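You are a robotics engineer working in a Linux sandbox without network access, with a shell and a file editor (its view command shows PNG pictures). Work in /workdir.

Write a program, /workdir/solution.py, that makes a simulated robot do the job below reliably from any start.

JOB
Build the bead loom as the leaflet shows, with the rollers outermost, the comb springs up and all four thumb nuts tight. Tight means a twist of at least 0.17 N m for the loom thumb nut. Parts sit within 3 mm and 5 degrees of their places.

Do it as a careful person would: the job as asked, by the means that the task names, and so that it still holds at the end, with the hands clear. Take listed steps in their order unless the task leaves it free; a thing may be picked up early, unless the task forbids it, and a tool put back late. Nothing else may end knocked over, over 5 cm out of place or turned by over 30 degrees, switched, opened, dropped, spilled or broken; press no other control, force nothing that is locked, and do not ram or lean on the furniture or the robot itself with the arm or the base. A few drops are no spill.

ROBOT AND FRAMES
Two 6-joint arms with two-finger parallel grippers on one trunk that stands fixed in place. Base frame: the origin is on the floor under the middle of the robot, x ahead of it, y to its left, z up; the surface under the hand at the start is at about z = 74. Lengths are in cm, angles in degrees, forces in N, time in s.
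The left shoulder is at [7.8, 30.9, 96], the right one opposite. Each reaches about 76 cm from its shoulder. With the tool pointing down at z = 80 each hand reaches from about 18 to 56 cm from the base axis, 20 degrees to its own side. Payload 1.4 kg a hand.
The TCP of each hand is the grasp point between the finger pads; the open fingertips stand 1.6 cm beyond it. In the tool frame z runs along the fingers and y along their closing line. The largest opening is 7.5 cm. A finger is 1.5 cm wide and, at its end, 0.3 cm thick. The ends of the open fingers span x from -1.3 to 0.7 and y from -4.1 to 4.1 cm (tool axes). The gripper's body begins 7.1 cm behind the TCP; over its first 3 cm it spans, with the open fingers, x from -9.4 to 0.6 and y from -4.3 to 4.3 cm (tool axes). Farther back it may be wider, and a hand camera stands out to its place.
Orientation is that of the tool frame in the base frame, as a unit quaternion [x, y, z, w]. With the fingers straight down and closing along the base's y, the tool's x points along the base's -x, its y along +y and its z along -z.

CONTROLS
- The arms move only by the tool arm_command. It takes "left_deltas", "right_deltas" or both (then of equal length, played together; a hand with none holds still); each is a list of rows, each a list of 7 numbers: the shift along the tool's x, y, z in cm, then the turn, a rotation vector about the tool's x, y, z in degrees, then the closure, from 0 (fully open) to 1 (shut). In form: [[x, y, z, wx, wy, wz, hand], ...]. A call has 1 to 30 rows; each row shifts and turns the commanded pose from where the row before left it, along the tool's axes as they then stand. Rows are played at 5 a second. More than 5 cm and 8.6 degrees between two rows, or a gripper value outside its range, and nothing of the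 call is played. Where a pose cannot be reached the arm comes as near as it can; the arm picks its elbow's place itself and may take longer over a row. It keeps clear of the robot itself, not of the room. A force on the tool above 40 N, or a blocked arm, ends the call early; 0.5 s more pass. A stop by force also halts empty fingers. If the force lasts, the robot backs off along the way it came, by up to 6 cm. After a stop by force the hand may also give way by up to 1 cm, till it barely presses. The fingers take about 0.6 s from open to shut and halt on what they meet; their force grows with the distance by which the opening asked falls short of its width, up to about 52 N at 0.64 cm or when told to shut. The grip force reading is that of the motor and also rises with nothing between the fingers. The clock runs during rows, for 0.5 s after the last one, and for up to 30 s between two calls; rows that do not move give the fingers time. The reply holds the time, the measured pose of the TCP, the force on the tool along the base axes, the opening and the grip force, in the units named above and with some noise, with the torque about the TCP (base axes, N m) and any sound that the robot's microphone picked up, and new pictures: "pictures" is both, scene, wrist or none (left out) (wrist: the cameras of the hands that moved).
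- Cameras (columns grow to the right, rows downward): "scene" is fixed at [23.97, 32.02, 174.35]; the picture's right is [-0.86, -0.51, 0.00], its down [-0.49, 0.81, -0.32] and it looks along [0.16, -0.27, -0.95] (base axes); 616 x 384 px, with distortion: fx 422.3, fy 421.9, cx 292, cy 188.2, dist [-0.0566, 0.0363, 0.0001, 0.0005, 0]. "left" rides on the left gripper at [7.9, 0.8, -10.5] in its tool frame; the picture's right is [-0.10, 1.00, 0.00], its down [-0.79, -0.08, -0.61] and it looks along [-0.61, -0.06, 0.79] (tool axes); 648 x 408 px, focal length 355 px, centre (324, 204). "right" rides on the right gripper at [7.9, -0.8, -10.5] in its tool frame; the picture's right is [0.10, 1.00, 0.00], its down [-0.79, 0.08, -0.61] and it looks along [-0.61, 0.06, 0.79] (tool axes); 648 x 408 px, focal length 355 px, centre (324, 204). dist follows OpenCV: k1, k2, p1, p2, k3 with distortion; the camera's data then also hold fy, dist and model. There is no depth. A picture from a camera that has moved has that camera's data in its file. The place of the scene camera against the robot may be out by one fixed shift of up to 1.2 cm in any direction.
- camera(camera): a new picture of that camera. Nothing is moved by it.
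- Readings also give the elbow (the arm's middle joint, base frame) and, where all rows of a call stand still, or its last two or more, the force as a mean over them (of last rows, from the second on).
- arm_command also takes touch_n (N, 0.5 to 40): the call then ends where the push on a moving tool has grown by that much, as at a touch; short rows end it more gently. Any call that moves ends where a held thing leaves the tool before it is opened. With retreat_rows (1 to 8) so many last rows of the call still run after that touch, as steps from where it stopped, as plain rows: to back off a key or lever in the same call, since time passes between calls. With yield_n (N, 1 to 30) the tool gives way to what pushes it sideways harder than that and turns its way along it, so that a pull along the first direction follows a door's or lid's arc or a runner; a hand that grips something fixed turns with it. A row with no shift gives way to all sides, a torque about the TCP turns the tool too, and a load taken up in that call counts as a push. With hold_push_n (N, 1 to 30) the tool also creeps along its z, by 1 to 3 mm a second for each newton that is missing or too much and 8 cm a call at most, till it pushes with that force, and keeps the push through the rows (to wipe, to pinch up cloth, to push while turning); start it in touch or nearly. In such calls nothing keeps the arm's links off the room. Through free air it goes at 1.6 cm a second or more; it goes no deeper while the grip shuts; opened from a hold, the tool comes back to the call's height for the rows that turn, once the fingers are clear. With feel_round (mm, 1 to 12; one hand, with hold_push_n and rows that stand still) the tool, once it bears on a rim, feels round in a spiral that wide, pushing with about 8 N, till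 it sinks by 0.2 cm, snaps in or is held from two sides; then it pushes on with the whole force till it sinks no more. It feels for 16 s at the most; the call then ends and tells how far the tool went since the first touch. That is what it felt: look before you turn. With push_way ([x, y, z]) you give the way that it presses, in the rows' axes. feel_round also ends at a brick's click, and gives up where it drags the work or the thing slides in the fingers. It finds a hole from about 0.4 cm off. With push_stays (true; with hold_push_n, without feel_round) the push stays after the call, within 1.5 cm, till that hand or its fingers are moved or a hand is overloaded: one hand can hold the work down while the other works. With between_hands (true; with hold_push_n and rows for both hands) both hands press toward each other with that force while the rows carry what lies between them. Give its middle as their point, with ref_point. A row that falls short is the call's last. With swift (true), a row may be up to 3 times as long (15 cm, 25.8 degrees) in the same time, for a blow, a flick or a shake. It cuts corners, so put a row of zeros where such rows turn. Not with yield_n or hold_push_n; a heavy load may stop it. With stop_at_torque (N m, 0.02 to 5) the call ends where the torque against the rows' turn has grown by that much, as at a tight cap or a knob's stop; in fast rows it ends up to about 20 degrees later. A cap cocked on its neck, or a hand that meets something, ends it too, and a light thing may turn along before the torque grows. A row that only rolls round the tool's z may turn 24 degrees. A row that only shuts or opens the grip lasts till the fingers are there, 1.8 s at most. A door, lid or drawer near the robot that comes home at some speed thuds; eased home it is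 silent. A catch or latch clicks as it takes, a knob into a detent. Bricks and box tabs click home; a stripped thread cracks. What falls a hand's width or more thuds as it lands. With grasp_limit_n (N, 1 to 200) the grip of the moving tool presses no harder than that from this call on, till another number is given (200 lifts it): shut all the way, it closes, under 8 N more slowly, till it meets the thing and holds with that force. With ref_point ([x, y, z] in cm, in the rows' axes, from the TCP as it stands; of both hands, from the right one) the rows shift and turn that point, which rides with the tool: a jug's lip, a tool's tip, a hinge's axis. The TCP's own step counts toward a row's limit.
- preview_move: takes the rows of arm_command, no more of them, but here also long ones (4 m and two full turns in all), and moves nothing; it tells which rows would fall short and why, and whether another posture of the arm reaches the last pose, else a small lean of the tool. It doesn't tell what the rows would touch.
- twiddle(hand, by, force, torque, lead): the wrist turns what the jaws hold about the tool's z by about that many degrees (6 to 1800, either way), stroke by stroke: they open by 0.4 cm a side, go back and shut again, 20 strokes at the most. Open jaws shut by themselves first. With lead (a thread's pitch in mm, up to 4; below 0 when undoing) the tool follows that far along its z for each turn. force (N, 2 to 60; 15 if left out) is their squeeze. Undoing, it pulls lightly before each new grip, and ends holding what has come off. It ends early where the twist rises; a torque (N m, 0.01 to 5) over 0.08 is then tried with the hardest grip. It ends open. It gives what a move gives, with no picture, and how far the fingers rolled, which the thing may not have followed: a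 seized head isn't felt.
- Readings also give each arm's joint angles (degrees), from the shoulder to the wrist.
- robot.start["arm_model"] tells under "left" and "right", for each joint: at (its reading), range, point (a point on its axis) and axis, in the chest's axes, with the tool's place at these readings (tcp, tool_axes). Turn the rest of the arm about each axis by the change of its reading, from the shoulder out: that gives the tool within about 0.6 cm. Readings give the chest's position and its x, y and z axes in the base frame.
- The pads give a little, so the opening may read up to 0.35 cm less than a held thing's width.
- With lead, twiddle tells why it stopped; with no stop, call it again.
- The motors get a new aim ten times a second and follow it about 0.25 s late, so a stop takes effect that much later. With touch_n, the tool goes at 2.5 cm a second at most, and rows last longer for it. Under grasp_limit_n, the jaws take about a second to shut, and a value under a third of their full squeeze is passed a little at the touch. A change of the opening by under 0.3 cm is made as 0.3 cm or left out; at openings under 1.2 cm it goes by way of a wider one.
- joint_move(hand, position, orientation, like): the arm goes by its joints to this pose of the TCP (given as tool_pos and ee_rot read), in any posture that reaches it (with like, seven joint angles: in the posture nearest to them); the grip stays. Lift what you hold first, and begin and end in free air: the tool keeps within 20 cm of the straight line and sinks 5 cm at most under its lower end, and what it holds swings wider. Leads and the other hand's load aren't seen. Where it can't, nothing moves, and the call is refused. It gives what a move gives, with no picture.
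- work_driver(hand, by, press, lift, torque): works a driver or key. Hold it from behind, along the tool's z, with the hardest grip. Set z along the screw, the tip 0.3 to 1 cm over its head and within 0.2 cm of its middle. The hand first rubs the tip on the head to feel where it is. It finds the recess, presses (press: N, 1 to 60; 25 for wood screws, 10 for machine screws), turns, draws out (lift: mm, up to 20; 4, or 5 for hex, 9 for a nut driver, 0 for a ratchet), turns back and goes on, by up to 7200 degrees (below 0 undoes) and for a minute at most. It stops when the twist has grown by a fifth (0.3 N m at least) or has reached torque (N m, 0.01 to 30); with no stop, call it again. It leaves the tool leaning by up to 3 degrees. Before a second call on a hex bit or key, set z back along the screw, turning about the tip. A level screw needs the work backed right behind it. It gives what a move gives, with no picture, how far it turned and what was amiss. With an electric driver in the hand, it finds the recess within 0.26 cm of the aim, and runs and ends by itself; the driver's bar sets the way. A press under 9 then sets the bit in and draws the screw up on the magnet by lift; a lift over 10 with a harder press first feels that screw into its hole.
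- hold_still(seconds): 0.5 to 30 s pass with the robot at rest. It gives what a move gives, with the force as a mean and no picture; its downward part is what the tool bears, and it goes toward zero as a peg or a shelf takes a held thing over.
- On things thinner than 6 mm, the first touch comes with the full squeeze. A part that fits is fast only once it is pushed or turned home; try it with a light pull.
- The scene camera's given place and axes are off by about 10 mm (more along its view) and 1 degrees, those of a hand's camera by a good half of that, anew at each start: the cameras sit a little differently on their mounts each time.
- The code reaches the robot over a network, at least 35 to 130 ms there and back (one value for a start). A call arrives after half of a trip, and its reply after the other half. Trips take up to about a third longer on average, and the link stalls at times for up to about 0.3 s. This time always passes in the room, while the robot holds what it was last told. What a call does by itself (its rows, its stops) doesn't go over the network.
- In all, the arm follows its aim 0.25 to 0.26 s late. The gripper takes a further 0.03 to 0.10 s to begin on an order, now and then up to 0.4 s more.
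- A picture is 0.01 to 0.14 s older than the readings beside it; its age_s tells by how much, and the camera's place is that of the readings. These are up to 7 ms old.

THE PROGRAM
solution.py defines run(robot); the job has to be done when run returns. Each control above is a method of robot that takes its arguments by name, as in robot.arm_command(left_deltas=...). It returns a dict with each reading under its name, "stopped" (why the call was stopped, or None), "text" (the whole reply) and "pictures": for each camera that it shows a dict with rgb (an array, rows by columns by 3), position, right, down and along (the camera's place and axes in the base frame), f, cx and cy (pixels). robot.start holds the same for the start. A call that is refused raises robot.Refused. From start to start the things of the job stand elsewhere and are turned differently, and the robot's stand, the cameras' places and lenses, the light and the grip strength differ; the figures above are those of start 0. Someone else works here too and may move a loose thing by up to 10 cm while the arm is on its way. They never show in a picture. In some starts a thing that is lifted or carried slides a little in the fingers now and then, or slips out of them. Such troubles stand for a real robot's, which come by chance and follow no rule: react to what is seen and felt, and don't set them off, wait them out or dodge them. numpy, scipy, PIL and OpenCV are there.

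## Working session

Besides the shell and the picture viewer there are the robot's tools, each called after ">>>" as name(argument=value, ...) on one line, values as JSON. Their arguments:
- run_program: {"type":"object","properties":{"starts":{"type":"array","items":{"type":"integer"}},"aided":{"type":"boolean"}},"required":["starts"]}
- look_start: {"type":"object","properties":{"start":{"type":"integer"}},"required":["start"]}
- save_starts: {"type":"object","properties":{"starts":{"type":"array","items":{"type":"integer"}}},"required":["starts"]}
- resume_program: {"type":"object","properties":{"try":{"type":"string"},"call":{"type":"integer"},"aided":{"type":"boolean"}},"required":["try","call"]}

Start 0 reads:
time: 0.0
left_tool_pos: [28.41, 42.86, 98.87]
left_ee_rot: [-0.008, 1.0, -0.001, -0.009]
left_contact_force: [-0.3, -1.1, -0.1]
left_wrist_torque: [0.02, -0.01, 0.02]
left_finger_gap: 7.49
left_grasp_force: 0.1
left_joint angles: [-25.5, 6.4, 0.0, 96.0, 78.5, 90.4, -24.6]
left_elbow: [10.5, 32.11, 122.21]
right_tool_pos: [31.79, -23.53, 95.95]
right_ee_rot: [-0.003, 1.0, 0.006, 0.005]
right_contact_force: [-0.8, -0.6, 0.7]
right_wrist_torque: [0.01, 0.02, 0.0]
right_finger_gap: 7.49
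right_grasp_force: 0.0
right_joint angles: [11.8, 7.4, 0.0, 101.2, 70.6, 89.4, 11.4]
right_elbow: [11.3, -28.89, 122.21]
chest position: [0.0, 0.01, 96.0]
chest axes: [[1.0, 0.0002, 0.0], [-0.0002, 1.0, 0.0], [0.0, 0.0, 1.0]]
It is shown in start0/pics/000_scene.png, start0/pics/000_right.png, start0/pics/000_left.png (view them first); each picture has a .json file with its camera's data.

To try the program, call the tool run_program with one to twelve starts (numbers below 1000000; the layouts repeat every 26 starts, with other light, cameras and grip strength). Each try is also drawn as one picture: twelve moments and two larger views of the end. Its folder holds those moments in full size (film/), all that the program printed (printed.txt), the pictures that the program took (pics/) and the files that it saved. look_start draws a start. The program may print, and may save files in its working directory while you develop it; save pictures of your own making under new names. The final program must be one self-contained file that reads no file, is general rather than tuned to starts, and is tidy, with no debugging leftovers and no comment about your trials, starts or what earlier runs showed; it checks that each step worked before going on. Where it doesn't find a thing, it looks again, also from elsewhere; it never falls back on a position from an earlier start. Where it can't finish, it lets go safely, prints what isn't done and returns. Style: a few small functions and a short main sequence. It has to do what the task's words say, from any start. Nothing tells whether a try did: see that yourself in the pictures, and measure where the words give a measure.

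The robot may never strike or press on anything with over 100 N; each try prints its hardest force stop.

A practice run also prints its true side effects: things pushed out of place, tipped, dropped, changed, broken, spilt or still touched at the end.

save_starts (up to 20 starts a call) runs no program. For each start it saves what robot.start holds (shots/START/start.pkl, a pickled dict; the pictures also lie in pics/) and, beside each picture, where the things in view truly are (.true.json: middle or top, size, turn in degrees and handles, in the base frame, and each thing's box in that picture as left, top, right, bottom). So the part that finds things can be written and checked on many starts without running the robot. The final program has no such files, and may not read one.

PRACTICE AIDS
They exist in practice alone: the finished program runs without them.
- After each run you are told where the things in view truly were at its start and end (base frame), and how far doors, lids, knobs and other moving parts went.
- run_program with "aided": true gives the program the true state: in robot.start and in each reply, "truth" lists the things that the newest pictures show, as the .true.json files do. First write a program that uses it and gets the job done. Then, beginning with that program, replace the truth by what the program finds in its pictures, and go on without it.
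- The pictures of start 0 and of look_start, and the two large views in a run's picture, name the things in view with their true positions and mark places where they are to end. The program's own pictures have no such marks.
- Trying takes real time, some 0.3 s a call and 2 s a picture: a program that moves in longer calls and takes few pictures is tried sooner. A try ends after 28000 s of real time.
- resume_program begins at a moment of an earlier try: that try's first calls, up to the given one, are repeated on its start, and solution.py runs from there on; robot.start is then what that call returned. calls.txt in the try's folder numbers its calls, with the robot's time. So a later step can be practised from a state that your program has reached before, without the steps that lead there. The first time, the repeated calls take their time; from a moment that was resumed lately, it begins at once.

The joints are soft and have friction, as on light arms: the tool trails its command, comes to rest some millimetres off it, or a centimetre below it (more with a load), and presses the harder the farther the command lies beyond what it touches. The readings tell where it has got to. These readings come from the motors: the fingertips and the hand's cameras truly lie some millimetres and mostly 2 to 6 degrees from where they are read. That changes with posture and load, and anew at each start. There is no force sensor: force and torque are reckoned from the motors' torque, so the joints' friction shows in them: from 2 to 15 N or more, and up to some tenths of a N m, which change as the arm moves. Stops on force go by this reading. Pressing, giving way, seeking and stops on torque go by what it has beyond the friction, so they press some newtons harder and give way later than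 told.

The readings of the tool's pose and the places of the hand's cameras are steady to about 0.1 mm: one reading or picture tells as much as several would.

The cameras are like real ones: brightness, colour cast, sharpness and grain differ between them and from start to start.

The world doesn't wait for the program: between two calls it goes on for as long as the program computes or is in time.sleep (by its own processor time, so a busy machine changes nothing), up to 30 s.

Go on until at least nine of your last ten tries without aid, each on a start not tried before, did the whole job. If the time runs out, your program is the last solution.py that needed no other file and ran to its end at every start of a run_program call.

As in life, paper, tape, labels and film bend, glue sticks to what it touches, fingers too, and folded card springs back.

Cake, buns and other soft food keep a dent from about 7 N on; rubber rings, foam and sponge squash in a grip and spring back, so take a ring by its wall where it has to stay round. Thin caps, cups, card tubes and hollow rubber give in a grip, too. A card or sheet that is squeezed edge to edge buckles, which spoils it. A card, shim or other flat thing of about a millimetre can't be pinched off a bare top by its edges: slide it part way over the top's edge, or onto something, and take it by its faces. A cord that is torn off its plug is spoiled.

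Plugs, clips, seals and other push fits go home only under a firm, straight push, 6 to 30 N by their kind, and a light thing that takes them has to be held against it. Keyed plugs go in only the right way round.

```bash
cd /workdir; ls -laR . | head -50; cat start0/pics/*.json; nproc; python3 -c "import cv2, scipy, numpy; print(cv2.__version__, scipy.__version__, numpy.__version__)"; pip list 2>/dev/null
```

```text
.:
total 16
drwxr-xr-x  4 agent agent 4096 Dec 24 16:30 .
drwxr-xr-x 22 root  root  4096 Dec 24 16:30 ..
drwxr-xr-x  2 agent agent 4096 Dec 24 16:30 pics
drwxr-xr-x  3 agent agent 4096 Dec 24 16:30 start0

./pics:
total 8
drwxr-xr-x 2 agent agent 4096 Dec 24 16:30 .
drwxr-xr-x 4 agent agent 4096 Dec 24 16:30 ..

./start0:
total 12
drwxr-xr-x 3 agent agent 4096 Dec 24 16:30 .
drwxr-xr-x 4 agent agent 4096 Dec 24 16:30 ..
drwxr-xr-x 2 agent agent 4096 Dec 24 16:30 pics

./start0/pics:
total 1120
drwxr-xr-x 2 agent agent   4096 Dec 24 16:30 .
drwxr-xr-x 3 agent agent   4096 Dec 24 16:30 ..
-rw-r--r-- 1 agent agent    197 Jan  1  1970 000_left.json
-rw-r--r-- 1 agent agent 354930 Jan  1  1970 000_left.png
-rw-r--r-- 1 agent agent    196 Jan  1  1970 000_right.json
-rw-r--r-- 1 agent agent 391227 Jan  1  1970 000_right.png
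-rw-r--r-- 1 agent agent    272 Jan  1  1970 000_scene.json
-rw-r--r-- 1 agent agent 374037 Jan  1  1970 000_scene.png
{"position": [20.67, 43.47, 109.48], "right": [0.0813, 0.9966, -0.0056], "down": [0.7985, -0.0618, 0.5988], "along": [0.5965, -0.0532, -0.8008], "f": 354.7, "cx": 324.0, "cy": 204.0, "age_s": 0.04}{"position": [23.69, -24.43, 106.34], "right": [-0.105, 0.9945, 0.0087], "down": [0.7788, 0.0767, 0.6226], "along": [0.6185, 0.0722, -0.7825], "f": 354.7, "cx": 324.0, "cy": 204.0, "age_s": 0.037}{"position": [23.97, 32.02, 174.35], "right": [-0.859, -0.512, 0.0], "down": [-0.4854, 0.8144, -0.3181], "along": [0.1628, -0.2732, -0.9481], "f": 422.3, "cx": 292.0, "cy": 188.2, "fy": 421.9, "dist": [-0.0566, 0.0363, 0.0001, 0.0005, 0], "model": "radial", "age_s": 0.04}2
4.12.0 1.16.1 2.3.5
```

View /workdir/start0/pics/000_scene.png

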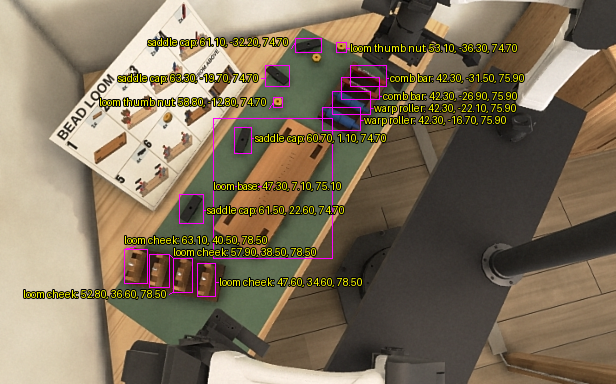

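View /workdir/start0/pics/000_right.png

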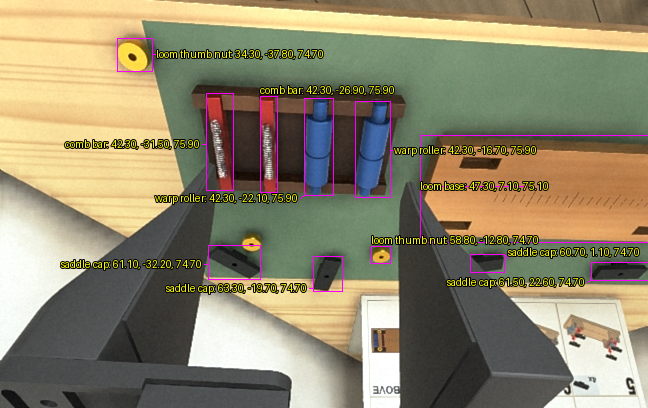

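View /workdir/start0/pics/000_left.png

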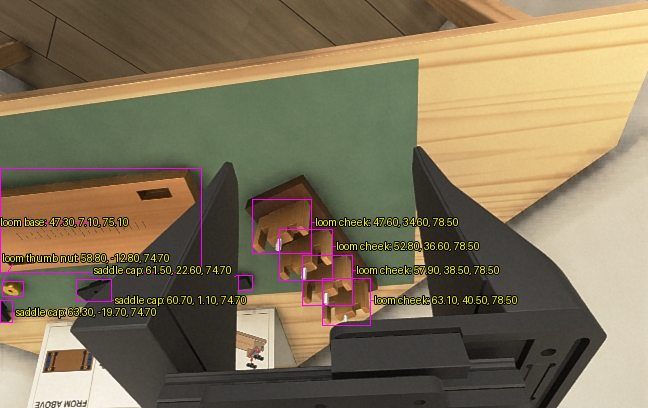

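>>> save_starts(starts=[0,1,2,3,4,5,6,7,8,9,10,11,12])

```text
shots/0: start.pkl, pics/000_scene.true.json, pics/000_right.true.json, pics/000_left.true.json
shots/1: start.pkl, pics/000_scene.true.json, pics/000_right.true.json, pics/000_left.true.json
shots/2: start.pkl, pics/000_scene.true.json, pics/000_right.true.json, pics/000_left.true.json
shots/3: start.pkl, pics/000_scene.true.json, pics/000_right.true.json, pics/000_left.true.json
shots/4: start.pkl, pics/000_scene.true.json, pics/000_right.true.json, pics/000_left.true.json
shots/5: start.pkl, pics/000_scene.true.json, pics/000_right.true.json, pics/000_left.true.json
shots/6: start.pkl, pics/000_scene.true.json, pics/000_right.true.json, pics/000_left.true.json
shots/7: start.pkl, pics/000_scene.true.json, pics/000_right.true.json, pics/000_left.true.json
shots/8: start.pkl, pics/000_scene.true.json, pics/000_right.true.json, pics/000_left.true.json
shots/9: start.pkl, pics/000_scene.true.json, pics/000_right.true.json, pics/000_left.true.json
shots/10: start.pkl, pics/000_scene.true.json, pics/000_right.true.json, pics/000_left.true.json
shots/11: start.pkl, pics/000_scene.true.json, pics/000_right.true.json, pics/000_left.true.json
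shots/12: start.pkl, pics/000_scene.true.json, pics/000_right.true.json, pics/000_left.true.json
```

>>> look_start(start=1)

```text
time: 0.0
left_tool_pos: [27.87, 43.49, 100.47]
left_ee_rot: [-0.006, 1.0, -0.005, -0.01]
left_contact_force: [0.4, -0.9, -0.3]
left_wrist_torque: [0.0, -0.03, 0.0]
left_finger_gap: 7.5
left_grasp_force: 0.2
left_joint angles: [-27.2, 6.4, 0.0, 92.4, 82.4, 90.0, -26.5]
left_elbow: [10.4, 32.31, 122.19]
right_tool_pos: [29.66, -15.44, 100.28]
right_ee_rot: [-0.004, 1.0, 0.011, 0.003]
right_contact_force: [-0.2, 0.2, -0.5]
right_wrist_torque: [0.01, 0.0, -0.01]
right_finger_gap: 7.5
right_grasp_force: 0.1
right_joint angles: [26.9, 8.9, 0.0, 89.7, 80.5, 88.9, 26.4]
right_elbow: [11.39, -27.2, 122.12]
chest position: [-0.01, 0.01, 96.0]
chest axes: [[1.0, 0.0002, 0.0], [-0.0002, 1.0, 0.0], [0.0, 0.0, 1.0]]
pictures: runs/002_start1/pics/000_scene.png, runs/002_start1/pics/000_right.png, runs/002_start1/pics/000_left.png
```

```bash
cd /workdir; ls -R shots/0 runs; for c in scene right left; do cat shots/0/pics/000_$c.true.json; echo; done; python3 -c "
import pickle
d=pickle.load(open('shots/0/start.pkl','rb'))
for k,v in d.items():
    if k=='pictures':
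        for c,p in v.items(): print(c,{a:(b if a!='rgb' else b.shape) for a,b in p.items()})
    else: print(k,':',v)
"
```

```text
runs:
002_start1

runs/002_start1:
pics

runs/002_start1/pics:
000_left.json
000_left.png
000_right.json
000_right.png
000_scene.json
000_scene.png

shots/0:
pics
start.pkl

shots/0/pics:
000_left.json
000_left.png
000_left.true.json
000_right.json
000_right.png
000_right.true.json
000_scene.json
000_scene.png
000_scene.true.json
{"time_s": 0.0, "things": [{"name": "loom base", "centre": [47.3, 7.1, 75.1], "size": [34.0, 12.8, 2.2], "yaw": -90.0, "tilt": 0, "foot_top_z": [74.0, 76.2], "box": [213, 118, 332, 258]}, {"name": "loom cheek", "centre": [47.6, 34.6, 78.5], "size": [6.8, 1.4, 7.9], "yaw": -69.0, "tilt": 0, "foot_top_z": [74.6, 82.5], "box": [197, 263, 215, 296]}, {"name": "saddle cap", "centre": [61.5, 22.6, 74.7], "size": [6.8, 2.3, 1.4], "yaw": -87.0, "tilt": 0, "foot_top_z": [74.0, 75.4], "box": [179, 194, 203, 223]}, {"name": "loom cheek", "centre": [52.8, 36.6, 78.5], "size": [6.8, 1.4, 7.9], "yaw": 111.0, "tilt": 0, "foot_top_z": [74.6, 82.5], "box": [173, 258, 192, 292]}, {"name": "saddle cap", "centre": [60.7, 1.1, 74.7], "size": [6.8, 2.3, 1.4], "yaw": -74.0, "tilt": 0, "foot_top_z": [74.0, 75.4], "box": [234, 127, 251, 153]}, {"name": "loom cheek", "centre": [57.9, 38.5, 78.5], "size": [6.8, 1.4, 7.9], "yaw": -69.0, "tilt": 0, "foot_top_z": [74.6, 82.5], "box": [149, 254, 169, 287]}, {"name": "saddle cap", "centre": [63.3, -19.7, 74.7], "size": [6.8, 2.3, 1.4], "yaw": 169.0, "tilt": 0, "foot_top_z": [74.0, 75.4], "box": [265, 65, 289, 86]}, {"name": "loom cheek", "centre": [63.1, 40.5, 78.5], "size": [6.8, 1.4, 7.9], "yaw": -69.0, "tilt": 0, "foot_top_z": [74.6, 82.5], "box": [124, 249, 147, 283]}, {"name": "saddle cap",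 "centre": [61.1, -32.2, 74.7], "size": [6.8, 2.3, 1.4], "yaw": 48.0, "tilt": 0, "foot_top_z": [74.0, 75.4], "box": [295, 38, 321, 52]}, {"name": "warp roller", "centre": [42.3, -16.7, 75.9], "size": [2.4, 10.6, 2.4], "yaw": -90.0, "tilt": 0, "foot_top_z": [74.7, 77.1], "box": [322, 107, 360, 130]}, {"name": "comb bar", "centre": [42.3, -26.9, 75.9], "size": [1.2, 10.4, 2.3], "yaw": -90.0, "tilt": 0, "foot_top_z": [74.7, 77.0], "box": [341, 77, 379, 99]}, {"name": "warp roller", "centre": [42.3, -22.1, 75.9], "size": [2.4, 10.6, 2.4], "yaw": -90.0, "tilt": 0, "foot_top_z": [74.7, 77.1], "box": [332, 91, 370, 114]}, {"name": "comb bar", "centre": [42.3, -31.5, 75.9], "size": [1.2, 10.4, 2.3], "yaw": -90.0, "tilt": 0, "foot_top_z": [74.7, 77.0], "box": [350, 65, 386, 86]}, {"name": "loom thumb nut", "centre": [34.3, -37.8, 74.7], "size": [2.4, 2.4, 1.4], "yaw": -52.0, "tilt": 0, "foot_top_z": [74.0, 75.4]}, {"name": "loom thumb nut", "centre": [58.8, -12.8, 74.7], "size": [2.4, 2.4, 1.4], "yaw": -26.0, "tilt": 0, "foot_top_z": [74.0, 75.4], "box": [273, 97, 282, 107]}, {"name": "loom thumb nut", "centre": [53.1, -36.3, 74.7], "size": [2.4, 2.4, 1.4], "yaw": -46.0, "tilt": 0, "foot_top_z": [74.0, 75.4], "box": [336, 42, 346, 52]}]}
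{"time_s": 0.0, "things": [{"name": "loom base", "centre": [47.3, 7.1, 75.1], "size": [34.0, 12.8, 2.2], "yaw": -90.0, "tilt": 0, "foot_top_z": [74.0, 76.2], "box": [420, 135, 648, 242]}, {"name": "loom cheek", "centre": [47.6, 34.6, 78.5], "size": [6.8, 1.4, 7.9], "yaw": -69.0, "tilt": 0, "foot_top_z": [74.6, 82.5]}, {"name": "saddle cap", "centre": [61.5, 22.6, 74.7], "size": [6.8, 2.3, 1.4], "yaw": -87.0, "tilt": 0, "foot_top_z": [74.0, 75.4], "box": [591, 262, 648, 280]}, {"name": "loom cheek", "centre": [52.8, 36.6, 78.5], "size": [6.8, 1.4, 7.9], "yaw": 111.0, "tilt": 0, "foot_top_z": [74.6, 82.5]}, {"name": "saddle cap", "centre": [60.7, 1.1, 74.7], "size": [6.8, 2.3, 1.4], "yaw": -74.0, "tilt": 0, "foot_top_z": [74.0, 75.4], "box": [470, 254, 504, 272]}, {"name": "loom cheek", "centre": [57.9, 38.5, 78.5], "size": [6.8, 1.4, 7.9], "yaw": -69.0, "tilt": 0, "foot_top_z": [74.6, 82.5]}, {"name": "saddle cap", "centre": [63.3, -19.7, 74.7], "size": [6.8, 2.3, 1.4], "yaw": 169.0, "tilt": 0, "foot_top_z": [74.0, 75.4], "box": [313, 256, 342, 291]}, {"name": "loom cheek", "centre": [63.1, 40.5, 78.5], "size": [6.8, 1.4, 7.9], "yaw": -69.0, "tilt": 0, "foot_top_z": [74.6, 82.5]}, {"name": "saddle cap", "centre": [61.1, -32.2, 74.7], "size": [6.8, 2.3, 1.4], "yaw": 48.0, "tilt": 0, "foot_top_z": [74.0, 75.4], "box": [208, 245, 260, 279]}, {"name": "warp roller", "centre": [42.3, -16.7, 75.9], "size": [2.4, 10.6, 2.4], "yaw": -90.0, "tilt": 0, "foot_top_z": [74.7, 77.1], "box": [355, 101, 390, 197]}, {"name": "comb bar", "centre": [42.3, -26.9, 75.9], "size": [1.2, 10.4, 2.3], "yaw": -90.0, "tilt": 0, "foot_top_z": [74.7, 77.0], "box": [260, 96, 277, 192]}, {"name": "warp roller", "centre": [42.3, -22.1, 75.9], "size": [2.4, 10.6, 2.4], "yaw": -90.0, "tilt": 0, "foot_top_z":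 [74.7, 77.1], "box": [304, 98, 333, 195]}, {"name": "comb bar", "centre": [42.3, -31.5, 75.9], "size": [1.2, 10.4, 2.3], "yaw": -90.0, "tilt": 0, "foot_top_z": [74.7, 77.0], "box": [206, 93, 233, 190]}, {"name": "loom thumb nut", "centre": [34.3, -37.8, 74.7], "size": [2.4, 2.4, 1.4], "yaw": -52.0, "tilt": 0, "foot_top_z": [74.0, 75.4], "box": [117, 38, 152, 71]}, {"name": "loom thumb nut", "centre": [58.8, -12.8, 74.7], "size": [2.4, 2.4, 1.4], "yaw": -26.0, "tilt": 0, "foot_top_z": [74.0, 75.4], "box": [371, 246, 390, 263]}, {"name": "loom thumb nut", "centre": [53.1, -36.3, 74.7], "size": [2.4, 2.4, 1.4], "yaw": -46.0, "tilt": 0, "foot_top_z": [74.0, 75.4]}]}
{"time_s": 0.0, "things": [{"name": "loom base", "centre": [47.3, 7.1, 75.1], "size": [34.0, 12.8, 2.2], "yaw": -90.0, "tilt": 0, "foot_top_z": [74.0, 76.2], "box": [0, 168, 201, 272]}, {"name": "loom cheek", "centre": [47.6, 34.6, 78.5], "size": [6.8, 1.4, 7.9], "yaw": -69.0, "tilt": 0, "foot_top_z": [74.6, 82.5], "box": [252, 199, 311, 253]}, {"name": "saddle cap", "centre": [61.5, 22.6, 74.7], "size": [6.8, 2.3, 1.4], "yaw": -87.0, "tilt": 0, "foot_top_z": [74.0, 75.4], "box": [238, 275, 252, 290]}, {"name": "loom cheek", "centre": [52.8, 36.6, 78.5], "size": [6.8, 1.4, 7.9], "yaw": 111.0, "tilt": 0, "foot_top_z": [74.6, 82.5], "box": [279, 229, 332, 280]}, {"name": "saddle cap", "centre": [60.7, 1.1, 74.7], "size": [6.8, 2.3, 1.4], "yaw": -74.0, "tilt": 0, "foot_top_z": [74.0, 75.4], "box": [76, 279, 111, 301]}, {"name": "loom cheek", "centre": [57.9, 38.5, 78.5], "size": [6.8, 1.4, 7.9], "yaw": -69.0, "tilt": 0, "foot_top_z": [74.6, 82.5], "box": [302, 255, 352, 305]}, {"name": "saddle cap", "centre": [63.3, -19.7, 74.7], "size": [6.8, 2.3, 1.4], "yaw": 169.0, "tilt": 0, "foot_top_z": [74.0, 75.4], "box": [0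, 300, 12, 322]}, {"name": "loom cheek", "centre": [63.1, 40.5, 78.5], "size": [6.8, 1.4, 7.9], "yaw": -69.0, "tilt": 0, "foot_top_z": [74.6, 82.5], "box": [322, 278, 370, 325]}, {"name": "saddle cap", "centre": [61.1, -32.2, 74.7], "size": [6.8, 2.3, 1.4], "yaw": 48.0, "tilt": 0, "foot_top_z": [74.0, 75.4]}, {"name": "warp roller", "centre": [42.3, -16.7, 75.9], "size": [2.4, 10.6, 2.4], "yaw": -90.0, "tilt": 0, "foot_top_z": [74.7, 77.1]}, {"name": "comb bar", "centre": [42.3, -26.9, 75.9], "size": [1.2, 10.4, 2.3], "yaw": -90.0, "tilt": 0, "foot_top_z": [74.7, 77.0]}, {"name": "warp roller", "centre": [42.3, -22.1, 75.9], "size": [2.4, 10.6, 2.4], "yaw": -90.0, "tilt": 0, "foot_top_z": [74.7, 77.1]}, {"name": "comb bar", "centre": [42.3, -31.5, 75.9], "size": [1.2, 10.4, 2.3], "yaw": -90.0, "tilt": 0, "foot_top_z": [74.7, 77.0]}, {"name": "loom thumb nut", "centre": [34.3, -37.8, 74.7], "size": [2.4, 2.4, 1.4], "yaw": -52.0, "tilt": 0, "foot_top_z": [74.0, 75.4]}, {"name": "loom thumb nut", "centre": [58.8, -12.8, 74.7], "size": [2.4, 2.4, 1.4], "yaw": -26.0, "tilt": 0, "foot_top_z": [74.0, 75.4], "box": [2, 281, 23, 296]}, {"name": "loom thumb nut", "centre": [53.1, -36.3, 74.7], "size": [2.4, 2.4, 1.4], "yaw": -46.0, "tilt": 0, "foot_top_z": [74.0, 75.4]}]}
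stopped : None
text : time: 0.0
left_tool_pos: [28.41, 42.86, 98.87]
left_ee_rot: [-0.008, 1.0, -0.001, -0.009]
left_contact_force: [-0.3, -1.1, -0.1]
left_wrist_torque: [0.02, -0.01, 0.02]
left_finger_gap: 7.49
left_grasp_force: 0.1
left_joint angles: [-25.5, 6.4, 0.0, 96.0, 78.5, 90.4, -24.6]
left_elbow: [10.5, 32.11, 122.21]
right_tool_pos: [31.79, -23.53, 95.95]
right_ee_rot: [-0.003, 1.0, 0.006, 0.005]
right_contact_force: [-0.8, -0.6, 0.7]
right_wrist_torque: [0.01, 0.02, 0.0]
right_finger_gap: 7.49
right_grasp_force: 0.0
right_joint angles: [11.8, 7.4, 0.0, 101.2, 70.6, 89.4, 11.4]
right_elbow: [11.3, -28.89, 122.21]
chest position: [0.0, 0.01, 96.0]
chest axes: [[1.0, 0.0002, 0.0], [-0.0002, 1.0, 0.0], [0.0, 0.0, 1.0]]
time : 0.0
left_tool_pos : [28.41, 42.86, 98.87]
left_ee_rot : [-0.008, 1.0, -0.001, -0.009]
left_contact_force : [-0.3, -1.1, -0.1]
left_wrist_torque : [0.02, -0.01, 0.02]
left_finger_gap : 7.49
left_grasp_force : 0.1
left_joint angles : [-25.5, 6.4, 0.0, 96.0, 78.5, 90.4, -24.6]
left_elbow : [10.5, 32.11, 122.21]
right_tool_pos : [31.79, -23.53, 95.95]
right_ee_rot : [-0.003, 1.0, 0.006, 0.005]
right_contact_force : [-0.8, -0.6, 0.7]
right_wrist_torque : [0.01, 0.02, 0.0]
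right_finger_gap : 7.49
right_grasp_force : 0.0
right_joint angles : [11.8, 7.4, 0.0, 101.2, 70.6, 89.4, 11.4]
right_elbow : [11.3, -28.89, 122.21]
chest position : [0.0, 0.01, 96.0]
chest axes : [[1.0, 0.0002, 0.0], [-0.0002, 1.0, 0.0], [0.0, 0.0, 1.0]]
scene {'position': array([ 23.97,  32.02, 174.35]), 'right': array([-0.859, -0.512,  0.   ]), 'down': array([-0.4854,  0.8144, -0.3181]), 'along': array([ 0.1628, -0.2732, -0.9481]), 'f': 422.3, 'cx': 292.0, 'cy': 188.2, 'fy': 421.9, 'dist': array([-0.0566,  0.0363,  0.0001,  0.0005,  0.    ]), 'model': 'radial', 'age_s': 0.04, 'rgb': (384, 616, 3)}
right {'position': array([ 23.69, -24.43, 106.34]), 'right': array([-0.105 ,  0.9945,  0.0087]), 'down': array([0.7788, 0.0767, 0.6226]), 'along': array([ 0.6185,  0.0722, -0.7825]), 'f': 354.7, 'cx': 324.0, 'cy': 204.0, 'age_s': 0.037, 'rgb': (408, 648, 3)}
left {'position': array([ 20.67,  43.47, 109.48]), 'right': array([ 0.0813,  0.9966, -0.0056]), 'down': array([ 0.7985, -0.0618,  0.5988]), 'along': array([ 0.5965, -0.0532, -0.8008]), 'f': 354.7, 'cx': 324.0, 'cy': 204.0, 'age_s': 0.04, 'rgb': (408, 648, 3)}
arm_model : {'left': {'at': [-25.48, 6.43, 0.0, 96.0, 78.55, 90.36, -24.59], 'range': [[-148.0, 173.0], [-88.0, 118.0], [0.0, 0.0], [2.0, 175.0], [-88.0, 88.0], [2.0, 178.0], [-118.0, 118.0]], 'point': [[6.0, 30.0, -4.09], [7.81, 30.86, 0.0], [7.81, 30.86, 0.0], [10.48, 32.13, 26.23], [33.24, 42.98, 26.82], [36.69, 44.63, 19.35], [33.06, 42.92, 15.89]], 'axis': [[0.0, 0.0, -1.0], [-0.4303, 0.9027, 0.0], [0.0, 0.0, 0.0], [-0.4303, 0.9027, 0.0], [-0.4303, 0.9027, 0.0], [0.9026, 0.4302, -0.0171], [0.0181, 0.0018, 0.9998]], 'slides': [False, False, False, False, False, False, False], 'tcp': [28.42, 42.83, 2.87], 'tool_axes': [[-0.9997, -0.0155, 0.0182], [-0.0155, 0.9999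, -0.0015], [-0.0181, -0.0018, -0.9998]]}, 'right': {'at': [11.79, 7.44, 0.0, 101.19, 70.59, 89.41, 11.4], 'range': [[-148.0, 173.0], [-88.0, 118.0], [0.0, 0.0], [2.0, 175.0], [-88.0, 88.0], [2.0, 178.0], [-118.0, 118.0]], 'point': [[6.0, -30.0, -4.09], [7.96, -29.59, 0.0], [7.96, -29.59, 0.0], [11.3, -28.89, 26.18], [35.91, -23.76, 24.03], [39.87, -22.93, 16.69], [36.05, -23.69, 13.11]], 'axis': [[0.0, 0.0, 1.0], [-0.2043, 0.9789, 0.0], [0.0, 0.0, 0.0], [-0.2043, 0.9789, 0.0], [-0.2043, 0.9789, 0.0], [-0.9788, -0.2042, -0.0136], [0.0112, 0.0128, -0.9999]], 'slides': [False, False, False, False, False, False, False], 'tcp': [31.79, -23.56, -0.04], 'tool_axes': [[-0.9999, -0.0067, -0.0113], [-0.0069, 0.9999, 0.0127], [0.0112, 0.0128, -0.9999]]}}
```

View /workdir/runs/002_start1/pics/000_scene.png

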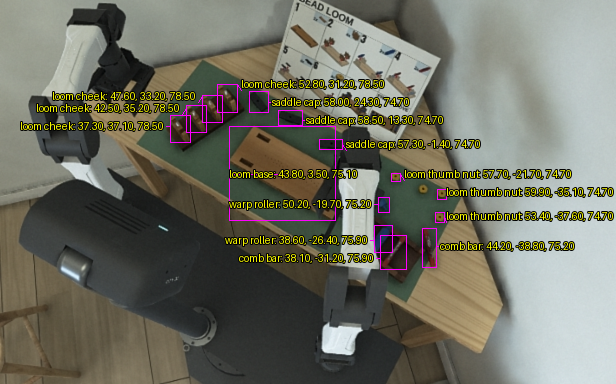

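>>> save_starts(starts=[13,14,15,16,17,18,19,20,21,22,23,24,25])

```text
shots/13: start.pkl, pics/000_scene.true.json, pics/000_right.true.json, pics/000_left.true.json
shots/14: start.pkl, pics/000_scene.true.json, pics/000_right.true.json, pics/000_left.true.json
shots/15: start.pkl, pics/000_scene.true.json, pics/000_right.true.json, pics/000_left.true.json
shots/16: start.pkl, pics/000_scene.true.json, pics/000_right.true.json, pics/000_left.true.json
shots/17: start.pkl, pics/000_scene.true.json, pics/000_right.true.json, pics/000_left.true.json
shots/18: start.pkl, pics/000_scene.true.json, pics/000_right.true.json, pics/000_left.true.json
shots/19: start.pkl, pics/000_scene.true.json, pics/000_right.true.json, pics/000_left.true.json
shots/20: start.pkl, pics/000_scene.true.json, pics/000_right.true.json, pics/000_left.true.json
shots/21: start.pkl, pics/000_scene.true.json, pics/000_right.true.json, pics/000_left.true.json
shots/22: start.pkl, pics/000_scene.true.json, pics/000_right.true.json, pics/000_left.true.json
shots/23: start.pkl, pics/000_scene.true.json, pics/000_right.true.json, pics/000_left.true.json
shots/24: start.pkl, pics/000_scene.true.json, pics/000_right.true.json, pics/000_left.true.json
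shots/25: start.pkl, pics/000_scene.true.json, pics/000_right.true.json, pics/000_left.true.json
```

```bash
cd /workdir; mkdir -p dev view; cat > dev/mont.py <<'E'
import pickle, numpy as np, cv2, json
def load(s): return pickle.load(open(f'/workdir/shots/{s}/start.pkl','rb'))
for k,grp in enumerate([range(0,9),range(9,18),range(18,26)]):
    ims=[]
    for s in grp:
        im=load(s)['scene' ]['rgb'] if 'scene' in load(s) else load(s)['pictures']['scene']['rgb']
        im=im[:,:,::-1].copy(); cv2.putText(im,str(s),(5,25),0,0.9,(0,255,255),2); ims.append(im)
    while len(ims)<9: ims.append(ims[0]*0)
    cv2.imwrite(f'/workdir/view/m{k}.png',np.vstack([np.hstack(ims[i*3:i*3+3]) for i in range(3)]))
E
sleep 20; python3 dev/mont.py
```

```text
(no output)
```

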